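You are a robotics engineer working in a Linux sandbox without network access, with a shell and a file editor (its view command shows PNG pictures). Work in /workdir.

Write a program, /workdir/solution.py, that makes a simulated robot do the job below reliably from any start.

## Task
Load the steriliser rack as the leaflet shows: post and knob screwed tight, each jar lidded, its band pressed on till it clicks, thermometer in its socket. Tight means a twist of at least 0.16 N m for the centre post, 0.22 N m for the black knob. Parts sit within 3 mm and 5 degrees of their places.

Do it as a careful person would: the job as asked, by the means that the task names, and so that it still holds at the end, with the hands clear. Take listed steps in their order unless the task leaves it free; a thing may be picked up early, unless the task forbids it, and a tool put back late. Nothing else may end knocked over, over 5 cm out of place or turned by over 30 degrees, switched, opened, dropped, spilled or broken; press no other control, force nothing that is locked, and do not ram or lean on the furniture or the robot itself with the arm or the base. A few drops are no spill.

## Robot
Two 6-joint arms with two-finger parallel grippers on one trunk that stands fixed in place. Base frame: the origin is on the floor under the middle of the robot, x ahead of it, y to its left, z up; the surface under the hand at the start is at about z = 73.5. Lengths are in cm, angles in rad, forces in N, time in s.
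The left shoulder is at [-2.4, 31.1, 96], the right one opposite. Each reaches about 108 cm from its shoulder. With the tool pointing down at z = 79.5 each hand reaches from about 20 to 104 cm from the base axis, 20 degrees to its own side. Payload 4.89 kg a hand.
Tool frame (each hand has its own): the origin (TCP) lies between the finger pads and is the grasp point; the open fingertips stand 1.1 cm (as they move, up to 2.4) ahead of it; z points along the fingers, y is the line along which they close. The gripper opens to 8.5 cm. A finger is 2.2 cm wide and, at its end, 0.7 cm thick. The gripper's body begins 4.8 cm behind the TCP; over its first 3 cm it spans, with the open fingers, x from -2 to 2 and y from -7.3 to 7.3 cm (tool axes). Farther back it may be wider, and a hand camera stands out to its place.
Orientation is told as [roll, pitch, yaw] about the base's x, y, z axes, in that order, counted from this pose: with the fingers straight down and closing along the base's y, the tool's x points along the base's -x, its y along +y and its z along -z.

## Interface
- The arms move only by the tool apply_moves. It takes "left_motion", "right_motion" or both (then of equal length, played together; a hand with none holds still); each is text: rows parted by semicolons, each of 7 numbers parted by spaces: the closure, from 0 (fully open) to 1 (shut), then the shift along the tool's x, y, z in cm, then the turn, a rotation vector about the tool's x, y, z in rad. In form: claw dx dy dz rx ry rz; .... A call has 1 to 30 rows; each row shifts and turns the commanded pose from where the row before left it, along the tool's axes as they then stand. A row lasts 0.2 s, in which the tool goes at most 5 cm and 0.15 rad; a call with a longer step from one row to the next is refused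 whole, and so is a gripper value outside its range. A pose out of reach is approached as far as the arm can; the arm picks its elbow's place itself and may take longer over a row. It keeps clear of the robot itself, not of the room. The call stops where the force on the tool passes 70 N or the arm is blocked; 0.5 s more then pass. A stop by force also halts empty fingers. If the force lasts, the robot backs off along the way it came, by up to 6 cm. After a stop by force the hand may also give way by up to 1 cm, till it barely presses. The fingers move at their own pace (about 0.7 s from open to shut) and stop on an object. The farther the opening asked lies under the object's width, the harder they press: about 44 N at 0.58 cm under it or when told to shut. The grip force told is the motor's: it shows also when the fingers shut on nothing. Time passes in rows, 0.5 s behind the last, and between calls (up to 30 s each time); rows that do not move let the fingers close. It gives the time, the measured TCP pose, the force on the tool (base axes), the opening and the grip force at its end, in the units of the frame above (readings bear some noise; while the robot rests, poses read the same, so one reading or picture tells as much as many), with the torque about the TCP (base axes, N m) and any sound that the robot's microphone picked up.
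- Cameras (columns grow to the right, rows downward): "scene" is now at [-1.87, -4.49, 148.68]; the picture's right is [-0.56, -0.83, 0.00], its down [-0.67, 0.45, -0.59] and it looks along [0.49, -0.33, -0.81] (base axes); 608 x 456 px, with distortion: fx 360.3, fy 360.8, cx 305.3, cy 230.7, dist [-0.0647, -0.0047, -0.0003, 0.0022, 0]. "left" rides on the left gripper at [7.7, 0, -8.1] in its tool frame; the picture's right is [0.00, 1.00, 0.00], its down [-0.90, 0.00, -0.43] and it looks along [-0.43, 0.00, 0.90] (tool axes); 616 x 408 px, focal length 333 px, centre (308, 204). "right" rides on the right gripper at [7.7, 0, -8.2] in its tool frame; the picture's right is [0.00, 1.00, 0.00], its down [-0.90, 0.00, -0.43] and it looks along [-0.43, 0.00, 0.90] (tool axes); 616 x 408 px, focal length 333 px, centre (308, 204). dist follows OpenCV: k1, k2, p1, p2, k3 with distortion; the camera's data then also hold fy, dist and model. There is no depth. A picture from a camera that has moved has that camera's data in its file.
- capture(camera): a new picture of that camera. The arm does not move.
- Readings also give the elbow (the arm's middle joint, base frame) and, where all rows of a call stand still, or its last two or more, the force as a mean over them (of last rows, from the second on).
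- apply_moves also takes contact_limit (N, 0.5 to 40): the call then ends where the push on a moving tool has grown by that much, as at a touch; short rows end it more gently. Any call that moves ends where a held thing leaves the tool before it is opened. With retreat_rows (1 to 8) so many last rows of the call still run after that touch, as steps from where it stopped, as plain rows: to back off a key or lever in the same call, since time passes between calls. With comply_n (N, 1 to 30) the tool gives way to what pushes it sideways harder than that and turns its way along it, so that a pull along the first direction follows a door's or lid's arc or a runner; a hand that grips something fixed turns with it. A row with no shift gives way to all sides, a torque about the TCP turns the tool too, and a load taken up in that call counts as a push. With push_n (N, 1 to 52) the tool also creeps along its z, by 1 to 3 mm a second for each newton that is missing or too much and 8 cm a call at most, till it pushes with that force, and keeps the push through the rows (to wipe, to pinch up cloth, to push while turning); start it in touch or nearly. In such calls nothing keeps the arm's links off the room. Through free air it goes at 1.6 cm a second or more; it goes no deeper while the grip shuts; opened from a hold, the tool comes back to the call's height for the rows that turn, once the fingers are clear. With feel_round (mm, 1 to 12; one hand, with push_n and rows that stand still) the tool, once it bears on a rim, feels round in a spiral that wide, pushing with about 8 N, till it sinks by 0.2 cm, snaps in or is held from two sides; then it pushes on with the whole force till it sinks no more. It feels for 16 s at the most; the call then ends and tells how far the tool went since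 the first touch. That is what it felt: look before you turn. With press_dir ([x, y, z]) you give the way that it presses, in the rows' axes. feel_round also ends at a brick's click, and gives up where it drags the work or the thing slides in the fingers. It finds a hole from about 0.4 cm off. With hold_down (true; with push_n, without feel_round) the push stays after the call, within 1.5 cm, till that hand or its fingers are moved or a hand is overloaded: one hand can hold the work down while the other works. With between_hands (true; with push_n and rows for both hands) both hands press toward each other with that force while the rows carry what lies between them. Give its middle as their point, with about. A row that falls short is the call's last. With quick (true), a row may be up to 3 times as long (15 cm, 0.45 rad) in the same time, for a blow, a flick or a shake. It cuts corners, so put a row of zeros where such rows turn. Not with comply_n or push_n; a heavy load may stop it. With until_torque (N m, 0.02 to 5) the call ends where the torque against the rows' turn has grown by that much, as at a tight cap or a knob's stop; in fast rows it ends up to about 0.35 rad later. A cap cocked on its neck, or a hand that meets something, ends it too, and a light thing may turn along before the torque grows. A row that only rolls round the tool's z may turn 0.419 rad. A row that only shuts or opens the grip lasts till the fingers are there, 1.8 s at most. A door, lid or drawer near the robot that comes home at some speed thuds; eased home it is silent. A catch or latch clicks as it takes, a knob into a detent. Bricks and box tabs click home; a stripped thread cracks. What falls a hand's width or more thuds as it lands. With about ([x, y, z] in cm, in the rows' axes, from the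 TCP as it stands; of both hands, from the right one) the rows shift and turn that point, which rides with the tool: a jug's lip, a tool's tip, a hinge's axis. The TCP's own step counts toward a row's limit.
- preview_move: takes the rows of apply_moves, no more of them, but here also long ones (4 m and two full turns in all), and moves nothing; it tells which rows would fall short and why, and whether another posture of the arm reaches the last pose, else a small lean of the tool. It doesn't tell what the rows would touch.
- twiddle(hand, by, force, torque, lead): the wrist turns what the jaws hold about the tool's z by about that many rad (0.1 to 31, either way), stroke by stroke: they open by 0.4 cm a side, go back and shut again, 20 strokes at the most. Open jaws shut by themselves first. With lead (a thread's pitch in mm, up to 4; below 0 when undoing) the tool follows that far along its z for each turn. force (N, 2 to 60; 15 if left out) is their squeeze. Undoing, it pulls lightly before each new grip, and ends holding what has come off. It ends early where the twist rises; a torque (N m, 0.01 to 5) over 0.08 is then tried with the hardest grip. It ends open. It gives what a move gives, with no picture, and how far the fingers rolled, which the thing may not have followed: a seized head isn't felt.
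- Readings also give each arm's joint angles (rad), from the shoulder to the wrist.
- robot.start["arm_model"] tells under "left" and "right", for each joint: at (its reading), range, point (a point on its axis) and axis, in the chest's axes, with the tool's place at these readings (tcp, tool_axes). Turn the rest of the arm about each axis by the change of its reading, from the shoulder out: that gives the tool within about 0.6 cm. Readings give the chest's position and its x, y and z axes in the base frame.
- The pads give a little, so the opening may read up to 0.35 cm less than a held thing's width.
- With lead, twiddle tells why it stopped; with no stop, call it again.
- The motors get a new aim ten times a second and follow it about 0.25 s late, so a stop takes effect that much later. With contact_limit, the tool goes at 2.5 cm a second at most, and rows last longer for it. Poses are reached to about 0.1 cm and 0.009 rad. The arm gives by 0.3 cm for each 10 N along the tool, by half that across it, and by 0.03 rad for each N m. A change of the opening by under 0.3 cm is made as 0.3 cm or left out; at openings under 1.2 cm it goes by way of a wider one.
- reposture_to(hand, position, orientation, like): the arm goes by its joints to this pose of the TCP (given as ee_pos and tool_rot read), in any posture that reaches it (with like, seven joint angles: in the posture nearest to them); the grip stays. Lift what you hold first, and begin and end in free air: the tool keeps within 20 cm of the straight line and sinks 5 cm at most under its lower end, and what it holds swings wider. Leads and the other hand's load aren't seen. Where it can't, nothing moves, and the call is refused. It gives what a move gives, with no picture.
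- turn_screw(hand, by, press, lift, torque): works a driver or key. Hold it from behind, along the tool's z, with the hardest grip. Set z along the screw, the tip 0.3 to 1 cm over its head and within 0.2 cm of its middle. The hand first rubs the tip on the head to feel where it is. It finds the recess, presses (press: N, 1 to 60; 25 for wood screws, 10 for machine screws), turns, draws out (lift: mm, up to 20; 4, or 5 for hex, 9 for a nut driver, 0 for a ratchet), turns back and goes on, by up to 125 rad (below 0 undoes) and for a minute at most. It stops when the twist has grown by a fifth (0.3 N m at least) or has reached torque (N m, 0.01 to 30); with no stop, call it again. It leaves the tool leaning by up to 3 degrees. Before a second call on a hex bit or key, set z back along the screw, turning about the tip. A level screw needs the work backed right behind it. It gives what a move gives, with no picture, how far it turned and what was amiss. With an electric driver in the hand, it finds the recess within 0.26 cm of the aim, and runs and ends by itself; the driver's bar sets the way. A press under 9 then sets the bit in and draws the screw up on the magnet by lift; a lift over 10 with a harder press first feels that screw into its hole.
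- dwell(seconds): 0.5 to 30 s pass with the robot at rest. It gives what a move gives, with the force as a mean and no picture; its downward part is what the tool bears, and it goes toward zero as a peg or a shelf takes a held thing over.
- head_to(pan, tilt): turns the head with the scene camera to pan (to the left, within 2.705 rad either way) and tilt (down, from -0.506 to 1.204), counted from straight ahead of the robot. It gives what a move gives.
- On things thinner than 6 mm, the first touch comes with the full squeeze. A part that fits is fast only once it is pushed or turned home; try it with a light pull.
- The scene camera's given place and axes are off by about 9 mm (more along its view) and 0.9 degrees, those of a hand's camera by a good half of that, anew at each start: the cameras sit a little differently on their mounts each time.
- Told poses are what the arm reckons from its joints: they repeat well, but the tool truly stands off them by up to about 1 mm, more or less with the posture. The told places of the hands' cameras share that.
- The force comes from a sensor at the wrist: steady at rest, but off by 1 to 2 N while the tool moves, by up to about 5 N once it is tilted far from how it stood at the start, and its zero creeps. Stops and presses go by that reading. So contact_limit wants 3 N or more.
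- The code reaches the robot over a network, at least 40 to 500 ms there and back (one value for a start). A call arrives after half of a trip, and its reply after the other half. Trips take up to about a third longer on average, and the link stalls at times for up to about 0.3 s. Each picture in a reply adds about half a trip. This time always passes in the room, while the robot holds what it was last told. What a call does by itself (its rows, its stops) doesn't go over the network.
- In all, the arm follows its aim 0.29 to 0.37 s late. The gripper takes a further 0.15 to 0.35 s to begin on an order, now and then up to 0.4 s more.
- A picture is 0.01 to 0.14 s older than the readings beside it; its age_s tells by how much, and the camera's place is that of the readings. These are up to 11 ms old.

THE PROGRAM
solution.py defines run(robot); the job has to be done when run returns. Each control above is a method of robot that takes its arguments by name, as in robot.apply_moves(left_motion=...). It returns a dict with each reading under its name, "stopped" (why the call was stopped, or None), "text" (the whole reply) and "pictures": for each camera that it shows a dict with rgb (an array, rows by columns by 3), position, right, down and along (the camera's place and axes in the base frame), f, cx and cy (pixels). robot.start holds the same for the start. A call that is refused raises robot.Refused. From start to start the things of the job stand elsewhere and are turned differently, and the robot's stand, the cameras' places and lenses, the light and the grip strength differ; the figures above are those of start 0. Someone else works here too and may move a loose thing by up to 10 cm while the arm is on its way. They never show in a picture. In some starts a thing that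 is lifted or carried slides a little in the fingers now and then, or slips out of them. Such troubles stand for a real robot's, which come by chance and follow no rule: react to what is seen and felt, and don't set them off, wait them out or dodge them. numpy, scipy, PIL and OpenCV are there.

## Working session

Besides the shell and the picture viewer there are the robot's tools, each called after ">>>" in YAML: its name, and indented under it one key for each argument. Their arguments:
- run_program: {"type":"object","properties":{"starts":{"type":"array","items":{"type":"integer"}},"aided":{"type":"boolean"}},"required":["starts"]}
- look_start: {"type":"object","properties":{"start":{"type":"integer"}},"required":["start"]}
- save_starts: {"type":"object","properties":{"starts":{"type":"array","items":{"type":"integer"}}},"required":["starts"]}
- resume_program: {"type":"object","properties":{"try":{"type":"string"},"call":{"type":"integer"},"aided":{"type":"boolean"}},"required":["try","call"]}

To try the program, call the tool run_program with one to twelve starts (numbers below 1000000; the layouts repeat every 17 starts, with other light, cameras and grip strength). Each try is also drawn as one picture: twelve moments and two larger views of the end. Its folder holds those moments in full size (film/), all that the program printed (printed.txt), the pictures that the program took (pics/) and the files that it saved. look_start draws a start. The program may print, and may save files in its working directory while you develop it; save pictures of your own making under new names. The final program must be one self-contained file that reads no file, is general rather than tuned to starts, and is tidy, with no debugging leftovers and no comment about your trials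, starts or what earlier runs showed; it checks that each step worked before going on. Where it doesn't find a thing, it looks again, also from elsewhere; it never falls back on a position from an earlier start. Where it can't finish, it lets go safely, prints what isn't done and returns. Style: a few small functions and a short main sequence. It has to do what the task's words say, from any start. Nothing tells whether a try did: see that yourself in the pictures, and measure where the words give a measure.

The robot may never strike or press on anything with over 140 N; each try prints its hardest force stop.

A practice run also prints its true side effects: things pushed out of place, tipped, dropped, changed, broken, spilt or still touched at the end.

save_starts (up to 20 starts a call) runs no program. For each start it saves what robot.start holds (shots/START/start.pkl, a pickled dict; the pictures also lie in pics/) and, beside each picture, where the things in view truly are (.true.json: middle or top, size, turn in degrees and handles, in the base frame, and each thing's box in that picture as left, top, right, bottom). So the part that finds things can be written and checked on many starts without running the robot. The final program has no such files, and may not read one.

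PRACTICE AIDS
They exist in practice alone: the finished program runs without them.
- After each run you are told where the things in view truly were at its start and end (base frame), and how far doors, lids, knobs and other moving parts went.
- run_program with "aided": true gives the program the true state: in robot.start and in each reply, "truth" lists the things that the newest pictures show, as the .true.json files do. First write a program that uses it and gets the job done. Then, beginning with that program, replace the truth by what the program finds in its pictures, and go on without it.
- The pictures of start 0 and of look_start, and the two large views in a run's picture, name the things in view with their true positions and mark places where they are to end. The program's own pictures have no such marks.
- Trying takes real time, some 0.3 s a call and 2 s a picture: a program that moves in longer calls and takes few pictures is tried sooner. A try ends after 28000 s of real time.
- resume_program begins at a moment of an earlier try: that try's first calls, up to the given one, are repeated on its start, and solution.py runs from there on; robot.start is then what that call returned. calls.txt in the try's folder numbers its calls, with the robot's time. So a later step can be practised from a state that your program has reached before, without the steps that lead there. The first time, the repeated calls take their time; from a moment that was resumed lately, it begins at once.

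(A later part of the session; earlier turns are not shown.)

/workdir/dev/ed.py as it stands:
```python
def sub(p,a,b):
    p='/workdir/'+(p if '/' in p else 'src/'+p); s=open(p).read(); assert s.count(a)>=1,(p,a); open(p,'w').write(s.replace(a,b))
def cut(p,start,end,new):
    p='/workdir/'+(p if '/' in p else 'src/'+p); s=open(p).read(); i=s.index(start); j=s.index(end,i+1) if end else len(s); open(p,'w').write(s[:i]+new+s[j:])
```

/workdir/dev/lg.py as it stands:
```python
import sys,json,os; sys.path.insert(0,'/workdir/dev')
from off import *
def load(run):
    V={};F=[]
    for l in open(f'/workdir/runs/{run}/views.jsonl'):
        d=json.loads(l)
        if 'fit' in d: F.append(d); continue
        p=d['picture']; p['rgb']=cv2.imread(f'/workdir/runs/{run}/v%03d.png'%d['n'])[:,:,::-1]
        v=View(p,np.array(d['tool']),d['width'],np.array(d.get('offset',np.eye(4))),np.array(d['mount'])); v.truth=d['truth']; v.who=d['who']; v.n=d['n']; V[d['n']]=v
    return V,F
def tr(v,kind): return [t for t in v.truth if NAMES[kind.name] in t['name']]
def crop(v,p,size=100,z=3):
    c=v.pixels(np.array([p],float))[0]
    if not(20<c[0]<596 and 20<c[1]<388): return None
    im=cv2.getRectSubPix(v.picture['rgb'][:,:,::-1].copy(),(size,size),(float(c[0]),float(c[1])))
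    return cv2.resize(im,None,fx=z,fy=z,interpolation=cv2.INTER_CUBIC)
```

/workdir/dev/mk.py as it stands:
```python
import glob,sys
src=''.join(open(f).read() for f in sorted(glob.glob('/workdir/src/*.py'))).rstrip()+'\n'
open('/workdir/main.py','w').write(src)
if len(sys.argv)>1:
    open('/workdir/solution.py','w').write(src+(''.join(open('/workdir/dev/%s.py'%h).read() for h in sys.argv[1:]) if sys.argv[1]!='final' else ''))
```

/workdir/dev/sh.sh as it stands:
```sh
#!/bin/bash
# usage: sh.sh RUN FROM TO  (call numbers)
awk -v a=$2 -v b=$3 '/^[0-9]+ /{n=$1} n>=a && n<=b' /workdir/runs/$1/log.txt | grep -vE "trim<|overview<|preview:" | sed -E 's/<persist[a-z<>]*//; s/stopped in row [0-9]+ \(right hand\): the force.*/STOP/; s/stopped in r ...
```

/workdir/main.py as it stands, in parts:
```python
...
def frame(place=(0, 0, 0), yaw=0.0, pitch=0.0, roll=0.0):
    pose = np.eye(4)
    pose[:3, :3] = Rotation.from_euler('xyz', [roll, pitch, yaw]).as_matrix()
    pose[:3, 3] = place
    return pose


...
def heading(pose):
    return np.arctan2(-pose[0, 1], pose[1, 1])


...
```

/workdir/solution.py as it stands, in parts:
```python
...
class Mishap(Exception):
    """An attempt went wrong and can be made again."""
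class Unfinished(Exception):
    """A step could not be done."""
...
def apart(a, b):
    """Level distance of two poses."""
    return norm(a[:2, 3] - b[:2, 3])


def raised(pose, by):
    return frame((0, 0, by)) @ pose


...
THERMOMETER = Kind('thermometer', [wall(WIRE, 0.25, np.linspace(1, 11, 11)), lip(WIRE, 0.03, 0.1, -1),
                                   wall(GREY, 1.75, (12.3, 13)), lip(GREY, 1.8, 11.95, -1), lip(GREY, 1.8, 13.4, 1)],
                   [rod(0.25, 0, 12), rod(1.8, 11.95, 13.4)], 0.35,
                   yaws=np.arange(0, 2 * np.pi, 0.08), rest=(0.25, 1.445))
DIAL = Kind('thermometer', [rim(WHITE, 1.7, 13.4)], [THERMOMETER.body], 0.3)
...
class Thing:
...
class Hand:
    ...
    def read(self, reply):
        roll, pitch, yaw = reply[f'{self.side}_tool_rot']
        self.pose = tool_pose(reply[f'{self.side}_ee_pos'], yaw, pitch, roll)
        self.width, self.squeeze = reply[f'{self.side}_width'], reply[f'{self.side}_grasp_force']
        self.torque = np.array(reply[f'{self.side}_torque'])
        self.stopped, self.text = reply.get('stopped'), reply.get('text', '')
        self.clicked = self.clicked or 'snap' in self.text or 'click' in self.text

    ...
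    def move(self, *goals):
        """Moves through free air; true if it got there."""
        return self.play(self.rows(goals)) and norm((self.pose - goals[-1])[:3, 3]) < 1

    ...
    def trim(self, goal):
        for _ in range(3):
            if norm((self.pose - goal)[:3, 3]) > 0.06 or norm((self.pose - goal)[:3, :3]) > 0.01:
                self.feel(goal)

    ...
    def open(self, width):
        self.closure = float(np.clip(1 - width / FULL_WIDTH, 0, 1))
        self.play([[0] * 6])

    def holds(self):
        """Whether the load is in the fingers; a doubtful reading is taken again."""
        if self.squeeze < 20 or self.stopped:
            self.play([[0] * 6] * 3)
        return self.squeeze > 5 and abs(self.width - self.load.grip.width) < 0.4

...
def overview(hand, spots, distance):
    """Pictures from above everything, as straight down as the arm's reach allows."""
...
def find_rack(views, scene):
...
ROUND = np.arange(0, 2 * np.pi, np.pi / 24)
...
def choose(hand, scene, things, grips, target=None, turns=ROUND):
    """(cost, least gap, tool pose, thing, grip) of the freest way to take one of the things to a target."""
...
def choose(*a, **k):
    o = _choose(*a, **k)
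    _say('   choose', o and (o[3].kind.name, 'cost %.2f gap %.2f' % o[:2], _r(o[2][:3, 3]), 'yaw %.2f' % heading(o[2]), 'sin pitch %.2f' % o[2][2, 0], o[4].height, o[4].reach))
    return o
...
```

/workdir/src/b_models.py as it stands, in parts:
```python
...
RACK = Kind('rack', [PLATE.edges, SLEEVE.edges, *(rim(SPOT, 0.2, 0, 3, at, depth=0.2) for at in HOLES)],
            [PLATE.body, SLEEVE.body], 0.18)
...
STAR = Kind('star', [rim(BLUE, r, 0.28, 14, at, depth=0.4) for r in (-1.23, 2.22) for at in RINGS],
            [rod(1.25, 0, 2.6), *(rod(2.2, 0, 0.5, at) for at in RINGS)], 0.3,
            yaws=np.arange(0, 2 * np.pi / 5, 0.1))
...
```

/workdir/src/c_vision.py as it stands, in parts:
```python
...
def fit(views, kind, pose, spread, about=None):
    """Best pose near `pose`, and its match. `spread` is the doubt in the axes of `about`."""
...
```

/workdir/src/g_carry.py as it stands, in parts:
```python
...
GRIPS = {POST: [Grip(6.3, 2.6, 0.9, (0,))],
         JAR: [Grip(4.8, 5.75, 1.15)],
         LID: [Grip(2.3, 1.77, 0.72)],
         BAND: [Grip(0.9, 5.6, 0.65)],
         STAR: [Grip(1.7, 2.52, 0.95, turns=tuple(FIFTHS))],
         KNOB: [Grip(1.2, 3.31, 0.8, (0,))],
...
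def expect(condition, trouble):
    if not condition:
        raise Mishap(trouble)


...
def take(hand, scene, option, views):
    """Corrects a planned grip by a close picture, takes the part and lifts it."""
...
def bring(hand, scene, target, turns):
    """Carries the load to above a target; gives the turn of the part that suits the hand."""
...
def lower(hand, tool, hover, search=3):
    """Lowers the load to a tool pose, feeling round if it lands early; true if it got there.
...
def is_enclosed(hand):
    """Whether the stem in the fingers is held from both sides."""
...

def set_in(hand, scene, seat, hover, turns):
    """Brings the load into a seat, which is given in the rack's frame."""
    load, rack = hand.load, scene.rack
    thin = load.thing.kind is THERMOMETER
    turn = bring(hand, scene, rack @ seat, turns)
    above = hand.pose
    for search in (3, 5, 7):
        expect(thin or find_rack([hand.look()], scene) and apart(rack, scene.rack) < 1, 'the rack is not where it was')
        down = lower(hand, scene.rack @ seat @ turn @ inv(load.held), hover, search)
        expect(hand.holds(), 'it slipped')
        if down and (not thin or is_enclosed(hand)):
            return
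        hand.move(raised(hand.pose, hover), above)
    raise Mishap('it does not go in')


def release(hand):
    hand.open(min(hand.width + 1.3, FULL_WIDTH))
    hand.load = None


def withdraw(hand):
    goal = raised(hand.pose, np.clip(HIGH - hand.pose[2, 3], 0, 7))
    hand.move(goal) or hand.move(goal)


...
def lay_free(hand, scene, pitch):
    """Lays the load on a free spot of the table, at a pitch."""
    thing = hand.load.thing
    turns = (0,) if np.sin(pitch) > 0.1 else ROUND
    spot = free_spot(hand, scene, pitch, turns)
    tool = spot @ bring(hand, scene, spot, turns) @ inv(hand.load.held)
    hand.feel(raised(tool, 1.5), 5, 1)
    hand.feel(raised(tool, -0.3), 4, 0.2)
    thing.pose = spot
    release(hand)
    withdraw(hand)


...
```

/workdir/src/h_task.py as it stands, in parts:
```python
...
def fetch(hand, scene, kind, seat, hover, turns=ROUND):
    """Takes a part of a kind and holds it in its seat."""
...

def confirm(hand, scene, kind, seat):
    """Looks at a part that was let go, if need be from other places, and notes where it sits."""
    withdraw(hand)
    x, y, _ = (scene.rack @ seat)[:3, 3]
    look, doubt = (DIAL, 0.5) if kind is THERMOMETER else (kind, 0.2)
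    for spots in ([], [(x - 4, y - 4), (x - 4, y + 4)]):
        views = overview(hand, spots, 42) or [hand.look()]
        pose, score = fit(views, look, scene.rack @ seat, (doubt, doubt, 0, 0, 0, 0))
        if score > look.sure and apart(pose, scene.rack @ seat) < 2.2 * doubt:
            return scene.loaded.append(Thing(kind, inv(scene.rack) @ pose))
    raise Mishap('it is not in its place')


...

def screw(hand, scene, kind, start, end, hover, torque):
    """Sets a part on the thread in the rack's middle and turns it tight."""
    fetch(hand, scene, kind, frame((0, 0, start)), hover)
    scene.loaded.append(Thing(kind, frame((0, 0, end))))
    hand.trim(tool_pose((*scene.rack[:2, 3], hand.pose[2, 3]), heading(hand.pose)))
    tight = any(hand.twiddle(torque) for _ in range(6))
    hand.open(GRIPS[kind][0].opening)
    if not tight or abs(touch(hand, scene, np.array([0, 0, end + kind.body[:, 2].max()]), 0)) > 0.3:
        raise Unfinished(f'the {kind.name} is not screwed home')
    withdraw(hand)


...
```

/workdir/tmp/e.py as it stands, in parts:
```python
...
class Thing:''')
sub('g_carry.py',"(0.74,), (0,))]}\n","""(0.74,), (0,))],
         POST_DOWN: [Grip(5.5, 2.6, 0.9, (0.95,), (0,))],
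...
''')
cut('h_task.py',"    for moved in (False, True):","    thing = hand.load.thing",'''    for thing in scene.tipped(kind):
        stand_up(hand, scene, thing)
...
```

```bash
cd /workdir && for r in runs/022_*; do echo $r; grep "fit star" $r/log.txt | cut -c1-170; done; dev/sh.sh 022_start48 444 468 170
```

```text
runs/022_start35
   fit star <genexpr><measure<<genexpr><relocate<tak v462 [69.49 -12.47 73.50] lean 0.0 moved [-0.07 0.01 0.00] score 0.89 err [-0.51 -0.37 0.00] tilt 0
   fit star confirm<put<persist<persist<run v480 [67.91 -44.87 83.24] lean 0.0 moved [0.06 0.03 0.00] score 0.89 err [-0.39 -0.47 0.04] tilt 0
runs/022_start36
   fit star <genexpr><measure<<genexpr><relocate<tak v454 [60.90 -17.41 73.50] lean 0.0 moved [-0.02 -0.04 0.00] score 0.93 err [-0.50 -0.41 0.00] tilt 0
   fit star confirm<put<persist<persist<run v470 [58.79 -50.86 83.22] lean 0.0 moved [0.11 0.10 0.00] score 0.67 err [-0.51 0.14 0.02] tilt 0
runs/022_start38
   fit star <genexpr><measure<<genexpr><relocate<tak v504 [59.59 -7.38 73.50] lean 0.0 moved [0.02 -0.00 0.00] score 0.87 err [-0.41 -0.28 0.00] tilt 0
   fit star confirm<put<persist<persist<run v521 [53.67 -40.96 83.41] lean 0.0 moved [-0.00 -0.02 0.00] score 0.82 err [-0.53 0.04 0.21] tilt 0
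runs/022_start40
   fit star <genexpr><measure<<genexpr><relocate<tak v463 [64.30 -12.56 73.50] lean 0.0 moved [-0.06 0.02 0.00] score 0.89 err [-0.40 -0.46 0.00] tilt 0
   fit star confirm<put<persist<persist<run v482 [58.61 -46.05 83.23] lean 0.0 moved [-0.14 0.04 0.00] score 0.84 err [-0.19 0.55 0.03] tilt 0
runs/022_start42
   fit star <genexpr><measure<<genexpr><relocate<tak v478 [60.06 -5.57 73.50] lean 0.0 moved [-0.04 -0.01 0.00] score 0.93 err [-0.64 0.03 0.00] tilt 0
   fit star confirm<put<persist<persist<run v493 [53.54 -40.95 83.29] lean 0.0 moved [-0.11 -0.01 0.00] score 0.86 err [-0.66 0.05 0.09] tilt 0
runs/022_start43
   fit star <genexpr><measure<<genexpr><relocate<tak v459 [69.43 -12.53 73.50] lean 0.0 moved [-0.01 0.01 0.00] score 0.90 err [-0.57 -0.43 0.00] tilt 0
   fit star confirm<put<persist<persist<run v476 [63.56 -46.08 83.25] lean 0.0 moved [-0.03 -0.02 0.00] score 0.79 err [-0.74 0.02 0.05] tilt 0
runs/022_start44
   fit star <genexpr><measure<<genexpr><relocate<tak v468 [65.90 -13.07 73.50] lean 0.0 moved [0.01 -0.01 0.00] score 0.93 err [-0.30 -0.47 0.00] tilt 0
   fit star <genexpr><measure<<genexpr><relocate<tak v499 [64.20 -3.81 73.50] lean 0.0 moved [-0.04 0.02 0.00] score 0.93 err [-0.40 -0.41 0.00] tilt 0
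   fit star confirm<put<persist<persist<run v514 [64.93 -46.53 83.30] lean 0.0 moved [0.00 0.00 0.00] score 0.89 err [-0.17 0.57 0.10] tilt 0
runs/022_start45
   fit star <genexpr><measure<<genexpr><relocate<tak v464 [58.08 -3.98 73.50] lean 0.0 moved [-0.01 0.05 0.00] score 0.95 err [-0.72 -0.08 0.00] tilt 0
   fit star confirm<put<persist<persist<run v482 [56.26 -43.39 83.19] lean 0.0 moved [0.01 0.05 0.00] score 0.90 err [-0.64 0.01 -0.01] tilt 0
runs/022_start47
   fit star <genexpr><measure<<genexpr><relocate<tak v504 [64.34 -12.36 73.50] lean 0.0 moved [0.01 -0.03 0.00] score 0.95 err [-0.56 -0.46 0.00] tilt 0
   fit star <genexpr><measure<<genexpr><relocate<tak v540 [64.38 -12.43 73.50] lean 0.0 moved [-0.01 0.01 0.00] score 0.95 err [-0.52 -0.43 0.00] tilt 0
   fit star confirm<put<persist<persist<run v559 [59.42 -47.96 83.17] lean 0.0 moved [-0.03 0.09 0.00] score 0.88 err [-0.18 0.64 -0.03] tilt 0
runs/022_start48
   fit star <genexpr><measure<<genexpr><relocate<tak v450 [54.97 -9.65 73.50] lean 0.0 moved [-0.02 -0.01 0.00] score 0.94 err [-0.03 0.65 0.00] tilt 0
   fit star confirm<put<persist<persist<run v467 [53.18 -45.78 83.29] lean 0.0 moved [-0.43 0.19 0.00] score 0.23 err [0.08 0.62 0.09] tilt 0
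   fit star confirm<put<persist<persist<run v473 [53.87 -46.36 83.29] lean 0.0 moved [0.26 -0.39 0.00] score 0.30 err [0.77 0.04 0.09] tilt 0
runs/022_start50
   fit star <genexpr><measure<<genexpr><relocate<tak v495 [55.80 -11.50 73.50] lean 0.0 moved [-0.06 -0.02 0.00] score 0.92 err [0.70 0.00 0.00] tilt 0
   fit star confirm<put<persist<persist<run v518 [54.04 -50.95 83.21] lean 0.0 moved [0.32 0.01 0.00] score 0.26 err [1.04 -0.25 0.01] tilt 0
   fit star confirm<put<persist<persist<run v524 [53.97 -51.45 83.21] lean 0.0 moved [0.25 -0.49 0.00] score 0.26 err [0.97 -0.75 0.01] tilt 0
runs/022_start58
   fit star <genexpr><measure<<genexpr><relocate<tak v452 [59.58 -7.41 73.50] lean 0.0 moved [-0.00 -0.03 0.00] score 0.94 err [-0.42 -0.31 0.00] tilt 0
   fit star confirm<put<persist<persist<run v464 [53.93 -40.69 83.29] lean 0.0 moved [0.05 0.06 0.00] score 0.90 err [-0.57 0.11 0.09] tilt 0
444 move<withdraw<press  [55.38 -52.29 90.72] [-0.00 0.00 -0.65] F [-0 -1 0] w 3.78 0  the held thing left the tool; the commanded 
445 move<withdraw<press  [55.45 -52.17 92.53] [-0.00 -0.01 -0.65] F [0 -0 0] w 3.78 0
== star put
   choose ('star', 'cost 0.30 gap 13.83', '[54.99 -9.63 76.64]', 'yaw -0.25', 'sin pitch 0.00', 1.7, 0.95)
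447 open<take<fetch<put  [55.45 -52.17 92.50] [-0.00 -0.01 -0.65] F [0 -0 1] w 3.78 0
448 move<take<fetch<put  [54.95 -9.63 92.05] [0.00 0.00 -0.25] F [0 -0 0] w 3.78 0
449 feel<take<fetch<put cl8 [55.03 -9.63 83.67] [0.00 -0.00 -0.24] F [-0 -1 1] w 3.78 0
   fit star <genexpr><measure<<genexpr><relocate<tak v450 [54.97 -9.65 73.50] moved [-0.02 -0.01 0.00] score 0.94 err [-0.03 0.65 0.00] tilt 0
454 feel<take<fetch<put cl8 [55.02 -9.59 76.63] [0.00 -0.01 -0.25] F [0 -1 1] w 3.78 0
457 open<take<fetch<put  [54.97 -9.64 76.61] [-0.00 0.00 -0.25] F [-0 -0 1] w 2.42 24
458 take<fetch<put  [54.94 -9.67 80.62] [-0.00 0.00 -0.25] F [-0 -0 -2] w 2.42 24
460 move<bring<set_in<fetch  [53.48 -45.95 92.63] [0.00 0.00 -1.28] F [-0 -1 -1] w 2.42 24
   fit rack find_rack<set_in<fetch<put v461 [53.62 -45.97 73.59] moved [0.02 -0.00 0.00] score 0.29 err [0.02 0.03 0.14] tilt 0
462 feel<lower<set_in<fetch cl8 [53.59 -45.93 91.80] [0.00 0.00 -1.28] F [0 -0 -1] w 2.42 24
463 feel<lower<set_in<fetch cl5 [53.62 -45.97 86.34] [-0.01 -0.00 -1.28] F [-0 -1 1] w 2.42 24 STOP
464 holds<set_in<fetch<put  [53.62 -45.97 86.34] [-0.01 -0.00 -1.28] F [-0 -1 1] w 2.42 24
465 open<release<fetch<put  [53.62 -45.97 86.34] [-0.01 -0.00 -1.28] F [0 -1 0] w 3.67 0
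466 move<withdraw<confirm<put  [53.59 -45.96 93.31] [-0.00 -0.00 -1.28] F [-0 0 1] w 3.67 0
   fit star confirm<put v467 [53.18 -45.78 83.29] moved [-0.43 0.19 0.00] score 0.23 err [0.08 0.62 0.09] tilt 0
```

```bash
cd /workdir
cat > dev/t_star.py <<'E'
import sys; sys.path.insert(0,'/workdir/dev')
from lg import *
ims=[]
for run in sys.argv[1:]:
    V,F=load(run)
    for f in F:
        if f['fit']=='star':
            vs=[V[n] for n in f['views']]
            p0=np.array(f['from']); p=np.array(f['pose'])
            q,s=fit(vs,STAR,p0,(0.3,0.3,0,0,0,0.08))
            t=tr(vs[-1],STAR); r=tr(vs[-1],RACK)
            print(run,f['who'][:18],f['views'],'from yaw %.1f'%np.degrees(heading(p0)),'fit yaw %.1f'%np.degrees(heading(p)),'refit %.1f'%np.degrees(heading(q)),'score %.2f'%s,np.round(q[:2,3]-p0[:2,3],2),t and t[0].get('turn',t[0].get('yaw')),r and r[0].get('turn',r[0].get('yaw')))
    if run[-2:] in('48','50'):
        ns=[f['views'][-1] for f in F if f['fit']=='star'][:2]
        for n in (ns[0],*[m for m in V if ns[0]<m<=ns[1]]): ims.append(V[n].picture['rgb'][:,:,::-1])
import cv2
if ims: cv2.imwrite('/workdir/tmp/m.png',np.vstack([np.hstack(ims[i:i+3]) for i in range(0,len(ims),3)]))
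E
python dev/t_star.py 022_start48 022_start50 022_start36 022_start43 022_start35
```

```text
022_start48 <genexpr><measure< [450] from yaw 57.7 fit yaw 57.7 refit 57.7 score 0.94 [-0.02 -0.01] -176.0 -91.0
022_start48 confirm<put<persis [467] from yaw -1.3 fit yaw -1.3 refit 3.0 score 0.88 [0.02 0.04] 129.0 -91.0
022_start48 confirm<put<persis [470, 473] from yaw -1.3 fit yaw -1.3 refit 3.0 score 0.92 [ 0.   -0.01] 129.0 -91.0
022_start50 <genexpr><measure< [495] from yaw 32.7 fit yaw 32.6 refit 32.7 score 0.92 [-0.06 -0.02] 87.0 -90.0
022_start50 confirm<put<persis [518] from yaw -0.0 fit yaw -0.0 refit 4.4 score 0.85 [-0.09 -0.07] 58.0 -90.0
022_start50 confirm<put<persis [521, 524] from yaw -0.0 fit yaw -0.0 refit 4.6 score 0.87 [-0.06 -0.09] 58.0 -90.0
022_start36 <genexpr><measure< [454] from yaw 43.8 fit yaw 43.8 refit 43.8 score 0.93 [-0.02 -0.03] -46.0 -90.0
022_start36 confirm<put<persis [470] from yaw -0.3 fit yaw -0.3 refit -1.7 score 0.87 [ 0.01 -0.01] -92.0 -90.0
022_start43 <genexpr><measure< [459] from yaw 36.0 fit yaw 36.0 refit 35.9 score 0.90 [-0.01  0.01] -54.0 -90.0
022_start43 confirm<put<persis [476] from yaw -0.3 fit yaw -0.3 refit -0.3 score 0.79 [-0.03 -0.03] -90.0 -90.0
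022_start35 <genexpr><measure< [462] from yaw 35.8 fit yaw 35.9 refit 35.9 score 0.90 [-0.06  0.01] -54.0 178.0
022_start35 confirm<put<persis [480] from yaw -92.7 fit yaw -92.7 refit -92.5 score 0.89 [0.05 0.04] -38.0 178.0
```

```bash
cd /workdir && cat > dev/t_star2.py <<'E'
import sys; sys.path.insert(0,'/workdir/dev')
from lg import *
ims=[]
for run in sys.argv[1:]:
    V,F=load(run)
    S=[f for f in F if f['fit']=='star']
    cs=[i for i,f in enumerate(S) if f['who'].startswith('confirm')]
    if not cs: continue
    pick,conf=S[cs[0]-1],S[cs[0]]
    a,b=pick['views'][-1],conf['views'][-1]
    held=[n for n in V if a<n<b and 'set_in' in V[n].who]
    if not held: print(run,'no held view',[V[n].who for n in V if a<n<b]); continue
    v=V[held[-1]]; p=np.array(pick['pose']); tool0=V[a].tool
    g=frame((*p[:2,3],76.63),heading(tool0))@np.diag([-1.,1,-1,1])
    guess=v.tool@inv(g)@p
    q,s=fit([v],STAR,guess,(0.2,0.2,0.2,0,0,0.06))
    e,s2=fit([V[b]],STAR,np.array(conf['from']),(0.2,0.2,0,0,0,0.06))
    t=tr(V[a],STAR)[0]; ty=t.get('turn',t.get('yaw'))
    print(run,'tool-truth %.0f'%((np.degrees(heading(tool0))-ty)%360),'w %.2f'%v.width,'held turn %.1f'%np.degrees(heading(inv(guess)@q)),np.round((q-guess)[:3,3],2),'score %.2f'%s,'end turn %.1f'%np.degrees(heading(inv(np.array(conf['from']))@e)),'%.2f'%s2)
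    if run[-2:] in('48','50'): ims+= [V[n].picture['rgb'][:,:,::-1] for n in (a,held[-1],b)]
if ims: cv2.imwrite('/workdir/tmp/m.png',np.vstack([np.hstack(ims[i:i+3]) for i in range(0,len(ims),3)]))
E
python dev/t_star2.py $(cd runs; ls -d 022_* 018_*)
```

```text
018_start0 tool-truth 306 w 2.55 held turn 0.3 [-0.03  0.01 -0.04] score 0.80 end turn 0.5 0.92
018_start12 tool-truth 90 w 2.59 held turn -0.1 [ 0.03  0.02 -0.07] score 0.89 end turn 0.3 0.91
018_start21 tool-truth 90 w 2.60 held turn 2.8 [-0.03  0.02 -0.4 ] score 0.88 end turn 2.8 0.85
018_start25 tool-truth 90 w 2.60 held turn -0.4 [-0.03 -0.01  0.09] score 0.77 end turn -0.1 0.78
018_start28 tool-truth 90 w 2.61 held turn -0.5 [-0.12  0.01 -0.04] score 0.84 end turn 0.6 0.82
018_start3 tool-truth 90 w 2.60 held turn 0.0 [-0.02  0.05  0.09] score 0.90 end turn -0.2 0.88
018_start30 tool-truth 90 w 2.60 held turn 0.1 [-0.07  0.07  0.06] score 0.82 end turn 0.2 0.87
018_start5 tool-truth 90 w 2.59 held turn -0.6 [-0.03  0.02  0.06] score 0.88 end turn -0.0 0.92
022_start35 tool-truth 90 w 2.59 held turn -0.4 [-0.03 -0.09  0.14] score 0.88 end turn 0.2 0.89
022_start36 tool-truth 90 w 2.60 held turn 0.1 [-0.05  0.08  0.03] score 0.89 end turn -1.4 0.87
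022_start38 tool-truth 90 w 2.61 held turn 0.0 [-0.1   0.05  0.16] score 0.84 end turn -0.2 0.82
022_start40 tool-truth 90 w 2.59 held turn 0.1 [-0.03  0.08  0.02] score 0.84 end turn 0.7 0.86
022_start42 tool-truth 90 w 2.60 held turn -0.6 [-0.09  0.04  0.1 ] score 0.88 end turn 0.1 0.86
022_start43 tool-truth 90 w 2.59 held turn 0.0 [0.06 0.02 0.  ] score 0.78 end turn -0.0 0.79
022_start44 tool-truth 90 w 2.60 held turn 0.5 [-0.    0.07  0.2 ] score 0.76 end turn -0.2 0.90
022_start45 tool-truth 91 w 2.60 held turn 0.2 [-0.04  0.06  0.01] score 0.90 end turn -0.2 0.90
022_start47 tool-truth 90 w 2.59 held turn -0.5 [0.02 0.05 0.02] score 0.77 end turn 0.2 0.88
022_start48 tool-truth 162 w 2.42 held turn 4.8 [0.   0.07 0.12] score 0.76 end turn 4.3 0.88
022_start50 tool-truth 306 w 2.56 held turn 1.5 [0.09 0.01 0.02] score 0.89 end turn 4.5 0.84
022_start58 tool-truth 90 w 2.60 held turn -0.3 [-0.07  0.04  0.15] score 0.90 end turn 0.1 0.90
```

View /workdir/tmp/m.png

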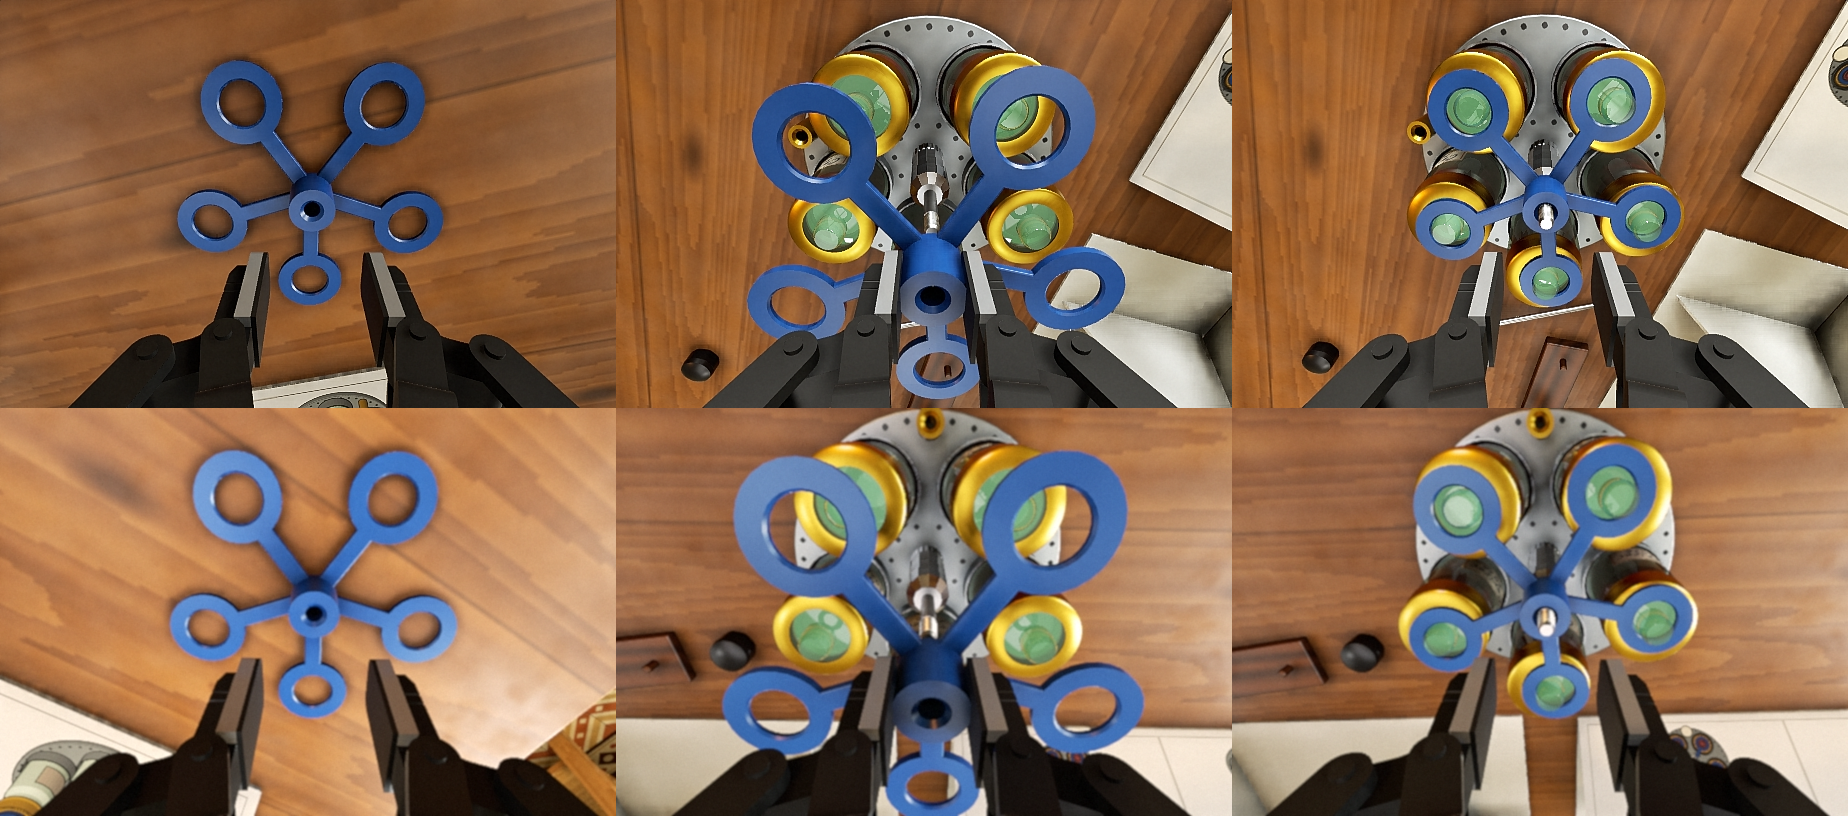

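```bash
cd /workdir && dev/sh.sh 022_start50 498 517 170; echo; grep -n "MISHAP" runs/022_start44/log.txt runs/022_start36/log.txt; cat runs/022_start44/printed.txt runs/022_start36/printed.txt
```

```text
499 feel<take<fetch<put cl8 [55.78 -11.43 76.63] [0.00 0.00 0.57] F [1 -0 0] w 3.8 0
503 open<take<fetch<put  [55.75 -11.52 76.61] [0.00 0.00 0.58] F [0 0 -1] w 2.56 45
504 take<fetch<put  [55.77 -11.59 80.65] [0.00 0.00 0.58] F [1 -0 -2] w 2.56 44
506 move<bring<set_in<fetch  [53.48 -50.94 92.45] [0.01 0.00 0.01] F [0 -0 -2] w 2.56 44
   fit rack find_rack<set_in<fetch<put v507 [53.71 -50.99 73.51] moved [-0.02 -0.03 0.00] score 0.31 err [0.11 0.01 0.06] tilt 0
508 feel<lower<set_in<fetch cl8 [53.73 -50.94 91.78] [0.01 0.00 0.01] F [1 0 -2] w 2.56 44
512 feel<lower<set_in<fetch cl5 [53.66 -50.99 88.44] [-0.00 0.01 0.01] F [1 -0 -2] w 2.56 44 STOP
513 holds<lower<set_in<fetch  [53.66 -50.98 88.41] [-0.00 0.01 0.01] F [0 -0 -2] w 2.56 44
514 push<lower<set_in<fetch {'push_n': 6, 'feel_round': 3} [53.47 -51.03 86.32] [0.00 -0.01 -0.04] F [1 0 -1] w 2.48 41 the right tool went since the first touch: [-0.17,
515 holds<set_in<fetch<put  [53.47 -51.03 86.32] [0.00 -0.01 -0.04] F [1 1 -0] w 2.48 42
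516 open<release<fetch<put  [53.47 -51.03 86.32] [0.00 -0.01 -0.04] F [1 0 -0] w 3.72 0
517 move<withdraw<confirm<put  [53.45 -51.02 93.29] [0.00 -0.01 -0.04] F [1 0 -0] w 3.72 0
   fit star confirm<put v518 [54.04 -50.95 83.21] moved [0.32 0.01 0.00] score 0.26 err [1.04 -0.25 0.01] tilt 0

runs/022_start44/log.txt:453:!! MISHAP the fingers missed it
runs/022_start44/log.txt:540:!! MISHAP it is not where it was
runs/022_start36/log.txt:452:!! MISHAP it is not to be seen
star: the fingers missed it
thermometer: it is not where it was
The rack is loaded.
calls 677 real 1936 s
knob: it is not to be seen
The rack is loaded.
calls 569 real 2024 s
```

```bash
cd /workdir && dev/sh.sh 022_start44 556 626 200; echo; grep -E "^   parts" runs/022_start36/log.txt | cut -c1-400; dev/sh.sh 022_start36 470 512 200
```

```text
556 move<withdraw<screw  [64.85 -46.59 97.60] [-0.00 -0.00 -0.39] F [-0 -1 -0] w 0.0 33
== thermometer insert_thermometer
   fit rack find_rack<insert_thermometer v562 [64.92 -46.51 73.60] moved [-0.01 0.02 0.00] score 0.61 err [0.12 -0.01 0.15] tilt 0
   fit thermometer measure<<genexpr><relocate<inspect<fetch v578 [71.68 -110.08 77.83] lean 92.5 moved [5.75 4.32 3.10] score 0.11 err [-0.02 -36.22 2.24] tilt 87
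!! MISHAP it is not where it was
579 open<release<let_go  [61.65 -108.14 103.14] [0.00 0.00 0.00] F [-1 -1 -0] w 1.28 0
580 move<withdraw<let_go  [61.65 -108.15 103.14] [0.00 0.00 0.00] F [-1 -0 -0] w 1.28 0
   fit rack find_rack<survey v603 [64.89 -46.56 73.60] moved [-0.04 -0.03 0.00] score 0.42 err [0.09 -0.06 0.15] tilt 0
   parts thermometer[78.4 -68.7] rack [64.93 -46.53 73.60] 0.032
   fit rack find_rack<insert_thermometer v609 [64.91 -46.48 73.60] moved [-0.02 0.05 0.00] score 0.55 err [0.11 0.02 0.15] tilt 0
   fit thermometer measure<<genexpr><relocate<inspect<fetch v619 [72.68 -74.96 74.98] lean 83.2 moved [-0.07 -0.18 -0.39] score 0.65 err [0.03 -0.11 0.47] tilt 87
   choose ('thermometer', 'cost 242.36 gap -3.69', '[81.73 -64.88 77.52]', 'yaw 0.84', 'sin pitch 0.67', 12.68, 0.9)
   choose ('thermometer', 'cost 0.90 gap 1.48', '[78.49 -68.49 77.82]', 'yaw 0.84', 'sin pitch -0.30', 9.3, 0.6)
622 open<take<move_free<fetch  [75.24 -68.73 104.66] [0.01 0.44 0.00] F [-0 -1 -0] w 1.8 0
623 move<take<move_free<fetch  [78.48 -68.49 91.95] [-0.00 -0.30 0.84] F [-0 -0 -1] w 1.8 0
624 feel<take<move_free<fetch cl8 [78.49 -68.55 84.91] [-0.01 -0.30 0.84] F [-0 -0 -1] w 1.8 0
   fit thermometer measure<<genexpr><relocate<take<move_fre v625 [72.76 -74.84 75.24] lean 85.7 moved [0.08 0.12 0.26] score 0.60 err [0.15 0.01 0.44] tilt 87

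   parts star[60.9 -17.4] jar[39.7 -32.3] jar[43.7 -22.4] jar[71.5 -34.1] jar[42.5 -42.1] jar[37.5 -11.5] lid[47.7 -103.9] lid[40.8 -66.2] lid[41.8 -57.1] lid[70.2 -93.7] lid[38.9 -78.5] band[55.0 -80.0] band[57.6 -93.0] band[67.0 -67.6] band[36.4 -90.9] band[70.5 2.0] post[67.2 -75.9] thermometer[44.4 -72.8] rack [58.61 -50.99 73.52] 0.0
   parts knob[68.0 -78.8] thermometer[42.5 -71.3] rack [58.68 -50.96 73.52] -0.005
471 open<release<let_go  [58.78 -51.00 93.14] [0.00 0.00 -0.04] F [1 0 0] w 5.24 0
472 move<withdraw<let_go  [58.75 -51.00 100.15] [0.00 -0.00 -0.04] F [1 0 -0] w 5.24 0
   fit rack find_rack<survey v492 [58.64 -50.95 73.52] moved [-0.04 0.01 0.00] score 0.43 err [0.04 0.05 0.07] tilt 0
   parts knob[68.0 -78.8] thermometer[42.5 -71.3] rack [58.68 -50.96 73.52] -0.005
   fit knob measure<<genexpr><relocate<inspect<fetch v503 [67.89 -78.77 74.60] lean 5.7 moved [-0.09 -0.02 -0.10] score 0.43
   fit knob <genexpr><measure<<genexpr><relocate<ins v503 [67.95 -78.79 74.70] moved [-0.04 0.01 0.00] score 0.41
   choose ('knob', 'cost 0.61 gap 0.56', '[67.95 -78.79 77.43]', 'yaw -1.63', 'sin pitch 0.00', 1.2, 0.8)
505 open<take<fetch<screw  [70.80 -78.67 104.96] [0.00 0.30 0.00] F [1 0 1] w 4.65 0
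506 move<take<fetch<screw  [67.98 -78.77 92.04] [0.00 -0.01 -1.64] F [1 -0 1] w 4.65 0
507 feel<take<fetch<screw cl8 [67.97 -78.82 84.42] [0.01 0.00 -1.63] F [0 0 0] w 4.65 0
   fit knob measure<<genexpr><relocate<take<fetch v508 [67.88 -78.75 74.67] lean 5.9 moved [-0.08 0.04 -0.03] score 0.43 err [-0.01 -0.09 0.01] tilt 0
   fit knob <genexpr><measure<<genexpr><relocate<tak v508 [68.00 -78.78 74.70] moved [0.01 0.01 0.00] score 0.42 err [0.00 -0.08 0.05] tilt 0
509 feel<take<fetch<screw cl8 [68.00 -78.81 77.45] [-0.00 0.00 -1.63] F [0 0 1] w 4.65 0
510 open<take<fetch<screw  [68.01 -78.82 77.46] [-0.00 0.00 -1.63] F [0 0 1] w 3.36 38
511 take<fetch<screw  [68.01 -78.81 81.41] [-0.00 0.00 -1.63] F [0 -0 -0] w 3.36 39
```

```bash
cd /workdir && for r in runs/016_* runs/017_* runs/018_* runs/022_*; do grep -B4 "MISHAP it slipped\|MISHAP the fingers missed" $r/log.txt | grep -E "^[0-9]+ " | grep -v "holds<" | tail -3 | sed -E 's/stopped in row [0-9]+ \(right hand\)://' | cut -c1-170 | sed "s|^|${r#runs/} |"; done
```

```text
017_start0 197 feel<trim<take<fetch {'contact_limit': 8} [57.54 -23.17 79.11] [0.00 0.30 0.13] F [0 1 1] w 7.08 0 t482/584
017_start0 198 open<take<fetch<put  [57.56 -23.15 79.13] [-0.00 0.30 0.13] F [-0 1 -0] w 5.77 43 t484/586
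017_start0 200 take<fetch<put<persist  [57.55 -23.15 83.07] [-0.00 0.29 0.13] F [0 0 -2] w 4.84 43 t487/590
017_start3 136 feel<trim<take<fetch {'contact_limit': 8} [35.82 -46.28 79.19] [0.00 0.00 -0.66] F [0 -1 -0] w 7.09 0 t365/468
017_start3 137 open<take<fetch<put  [35.87 -46.31 79.21] [0.00 0.00 -0.66] F [0 -1 -1] w 5.8 48 t367/470
017_start3 139 take<fetch<put<persist  [35.82 -46.30 83.20] [0.00 0.00 -0.66] F [0 -0 -0] w 4.72 0 t370/474  the held thing left the tool; the commanded 
017_start5 619 open<take<fetch<put  [60.51 -11.14 76.71] [-0.00 0.00 0.58] F [0 -1 1] w 2.59 41 t1294/1585
017_start5 621 take<fetch<put<persist  [60.44 -11.12 80.65] [0.00 0.00 0.58] F [-0 -0 -1] w 2.59 41 t1296/1588
017_start5 623 move<bring<set_in<fetch  [60.49 -11.08 92.75] [-0.00 0.00 0.58] F [-0 -0 1] w 0.0 32 t1298/1589  the held thing left the tool; the commanded 
018_start0 255 feel<trim<take<fetch {'contact_limit': 8} [49.57 -85.62 77.51] [-0.00 -0.00 -1.04] F [-0 -1 -1] w 3.04 0 t587/598
018_start0 256 feel<trim<take<fetch {'contact_limit': 8} [49.50 -85.71 77.41] [-0.00 -0.00 -1.04] F [-1 -0 -0] w 3.04 0 t588/598
018_start0 257 open<take<fetch<put  [49.50 -85.71 77.41] [0.01 0.00 -1.05] F [-1 0 -1] w 1.16 0 t590/600
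018_start12 247 feel<trim<take<fetch {'contact_limit': 8} [38.05 -29.15 77.53] [0.00 -0.00 -0.00] F [0 -0 0] w 3.08 0 t538/579
018_start12 248 feel<trim<take<fetch {'contact_limit': 8} [38.06 -29.16 77.45] [0.00 -0.00 0.01] F [0 -0 0] w 3.08 0 t539/579
018_start12 249 open<take<fetch<put  [38.09 -29.14 77.46] [-0.01 0.00 0.01] F [0 -0 0] w 1.15 0 t541/580
018_start18 394 open<take<fetch<put  [53.62 7.50 75.75] [-0.00 0.00 0.65] F [0 -0 0] w 5.67 38 t776/785
018_start18 395 take<fetch<put<persist  [53.62 7.51 79.74] [-0.00 0.00 0.65] F [0 0 -0] w 5.67 38 t778/786
018_start18 397 move<bring<set_in<fetch  [55.24 0.60 91.77] [-0.00 0.00 0.41] F [0 0 0] w 4.96 0 t780/788 heard: thud  the held thing left the tool; the commanded 
018_start23 87 open<take<fetch<put  [67.50 -28.70 79.02] [0.00 0.01 -0.01] F [-0 -0 0] w 5.67 22 t244/315
018_start23 88 take<fetch<put<persist  [67.48 -28.71 83.08] [0.00 0.01 -0.01] F [-0 0 -2] w 5.67 22 t246/316
018_start23 90 move<bring<set_in<fetch  [67.20 -30.39 95.03] [-0.00 0.00 -0.07] F [0 1 0] w 5.04 0 t247/318 heard: thud  the held thing left the tool; the commanded 
018_start24 394 feel<trim<take<fetch {'contact_limit': 8} [36.02 -22.05 79.11] [0.00 -0.00 0.27] F [-1 0 1] w 6.93 0 t967/1105
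018_start24 395 open<take<fetch<put  [36.02 -22.05 79.12] [0.00 -0.00 0.27] F [-2 0 1] w 5.67 34 t969/1107
018_start24 396 take<fetch<put<persist  [35.99 -22.07 83.15] [-0.01 0.00 0.27] F [-1 0 0] w 5.11 0 t970/1108  the held thing left the tool; the commanded 
018_start25 460 feel<take<fetch<put {'contact_limit': 8} [60.25 -5.58 76.61] [0.01 0.01 -0.05] F [0 -0 1] w 3.8 0 t942/969
018_start25 461 feel<trim<take<fetch {'contact_limit': 8} [60.17 -5.66 76.62] [0.00 -0.00 -0.05] F [0 0 1] w 3.8 0 t943/970
018_start25 462 open<take<fetch<put  [60.18 -5.65 76.63] [0.00 -0.00 -0.05] F [0 0 0] w 1.93 0 t944/971
018_start28 166 feel<trim<take<fetch {'contact_limit': 8} [51.49 -28.14 79.03] [-0.00 0.29 -0.78] F [-1 1 0] w 7.08 0 t407/451
018_start28 167 feel<trim<take<fetch {'contact_limit': 8} [51.62 -28.14 79.14] [-0.01 0.30 -0.78] F [-1 1 0] w 7.08 0 t408/452
018_start28 168 open<take<fetch<put  [51.62 -28.15 79.13] [-0.01 0.30 -0.78] F [-1 1 0] w 5.16 0 t409/452
018_start5 307 feel<take<fetch<put {'contact_limit': 8} [32.18 -69.43 75.71] [0.00 0.01 -1.18] F [-0 -1 1] w 6.84 0 t657/659
018_start5 308 feel<trim<take<fetch {'contact_limit': 8} [32.26 -69.51 75.75] [0.00 0.01 -1.18] F [-0 -0 1] w 6.88 0 t658/660
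018_start5 309 open<take<fetch<put  [32.18 -69.58 75.72] [0.01 -0.00 -1.18] F [0 -1 1] w 4.97 0 t660/661
022_start38 109 feel<take<fetch<put {'contact_limit': 8} [31.51 -25.34 79.07] [0.00 -0.01 0.13] F [0 -0 0] w 7.13 0 t301/468
022_start38 110 open<take<fetch<put  [31.52 -25.36 79.09] [0.01 -0.00 0.13] F [0 0 0] w 5.78 29 t303/470
022_start38 111 take<fetch<put<persist  [31.48 -25.39 83.12] [0.01 -0.00 0.13] F [0 -0 -0] w 5.02 0 t304/471  the held thing left the tool; the commanded 
022_start42 296 feel<trim<take<fetch {'contact_limit': 8} [65.26 -94.37 82.71] [0.01 0.00 -0.92] F [0 -0 0] w 6.97 0 t711/878
022_start42 297 feel<take<fetch<put {'contact_limit': 8} [65.21 -94.43 75.71] [-0.00 -0.00 -0.92] F [0 -1 0] w 6.91 0 t715/881
022_start42 298 open<take<fetch<put  [65.17 -94.45 75.76] [-0.01 0.00 -0.92] F [0 -0 0] w 4.84 0 t717/882
022_start44 469 feel<take<fetch<put {'contact_limit': 8} [65.93 -13.04 76.61] [0.00 0.00 0.79] F [-0 0 -0] w 3.84 0 t983/1178
022_start44 470 open<take<fetch<put  [65.93 -13.04 76.61] [0.00 0.00 0.79] F [-1 0 -0] w 1.84 0 t985/1179
022_start47 506 feel<trim<take<fetch {'contact_limit': 8} [64.38 -12.39 76.66] [0.00 -0.00 0.65] F [0 0 1] w 3.81 0 t1079/1314
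022_start47 507 open<take<fetch<put  [64.31 -12.34 76.66] [0.00 -0.00 0.65] F [1 -0 1] w 2.59 37 t1081/1317
022_start47 508 take<fetch<put<persist  [64.34 -12.37 80.73] [0.00 -0.00 0.65] F [1 0 1] w 1.57 0 t1083/1318  the held thing left the tool; the commanded 
```

```bash
cd /workdir && cat dev/ed.py && cat > tmp/e1.py <<'E'
import sys; sys.path.insert(0,'/workdir/dev')
from ed import *
cut('g_carry.py','def set_in(','def release(','''def aim(view, load, target):
    """The tool pose that sets the load at a target. The star is measured, as it may turn in the fingers."""
    if load.thing.kind is STAR:
        held = view.tool @ load.held
        pose, score = fit([view], STAR, held, (0.2, 0.2, 0.2, 0, 0, 0.06))
        if score > STAR.sure:
            load.held = load.held @ frame(yaw=heading(inv(held) @ pose))
    return target @ inv(load.held)


def set_in(hand, scene, seat, hover, turns):
    """Brings the load into a seat, which is given in the rack's frame, and lets it go."""
    load, kind, rack = hand.load, hand.load.thing.kind, scene.rack
    seat = seat @ bring(hand, scene, rack @ seat, turns)
    above = hand.pose
    for search in (3, 5, 7):
        view = hand.look()
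        expect(kind is THERMOMETER or find_rack([view], scene) and apart(rack, scene.rack) < 1, 'the rack is not where it was')
        down = lower(hand, aim(view, load, scene.rack @ seat), hover, search)
        expect(hand.holds(), 'it slipped')
        if down and (kind is not THERMOMETER or is_enclosed(hand)):
            break
        hand.move(raised(hand.pose, hover), above)
    else:
        raise Mishap('it does not go in')
    if kind is STAR:
        tool = aim(hand.look(), load, scene.rack @ seat)
        hand.trim(frame((hand.pose - tool)[:3, 3]) @ tool)
    release(hand)


''')
sub('h_task.py','''    thing = hand.load.thing
    set_in(hand, scene, seat, hover, turns)
    scene.loose.remove(thing)
    release(hand)
''','''    set_in(hand, scene, seat, hover, turns)
    scene.loose.remove(option[3])
''')
cut('h_task.py','def confirm(','def screw(','''def sight(hand, scene, kind, seat):
    """Looks at a part that was let go, if need be from other places; gives it, and whether it sits well."""
    withdraw(hand)
    target = scene.rack @ seat
    x, y, _ = target[:3, 3]
    look, doubt = (DIAL, 0.5) if kind is THERMOMETER else (kind, 0.2)
    for spots in ([], [(x - 4, y - 4), (x - 4, y + 4)]):
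        views = overview(hand, spots, 42) or [hand.look()]
        pose, score = fit(views, look, target, (doubt, doubt, 0, 0, 0, 0.05 * (kind is STAR)))
        if score > look.sure and apart(pose, target) < 2.2 * doubt and abs(heading(inv(target) @ pose)) < 0.065:
            return Thing(kind, pose), True
    expect(look is kind and score > look.sure and apart(pose, target) < 2, 'it is not in its place')
    return Thing(kind, pose), False


def put(hand, scene, kind, seat, hover, turns=ROUND):
    """Brings a part into its seat, and sets it in anew if it sits askew."""
    fetch(hand, scene, kind, seat, hover, turns)
    for tries_left in (2, 1, 0):
        thing, sits = sight(hand, scene, kind, seat)
        if sits:
            return scene.loaded.append(Thing(kind, inv(scene.rack) @ thing.pose))
        if tries_left:
            take(hand, scene, choose(hand, scene, [thing], GRIPS[kind]), [])
            set_in(hand, scene, seat, hover, turns)
    raise Unfinished(f'the {kind.name} sits askew')


''')
E
python tmp/e1.py && python dev/mk.py hook && python -c "import ast;ast.parse(open('/workdir/solution.py').read())" && grep -n "confirm" -r src dev/*.py | head
```

```text
def sub(p,a,b):
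    p='/workdir/'+(p if '/' in p else 'src/'+p); s=open(p).read(); assert s.count(a)>=1,(p,a); open(p,'w').write(s.replace(a,b))
def cut(p,start,end,new):
    p='/workdir/'+(p if '/' in p else 'src/'+p); s=open(p).read(); i=s.index(start); j=s.index(end,i+1) if end else len(s); open(p,'w').write(s[:i]+new+s[j:])
dev/t_star2.py:7:    cs=[i for i,f in enumerate(S) if f['who'].startswith('confirm')]
```

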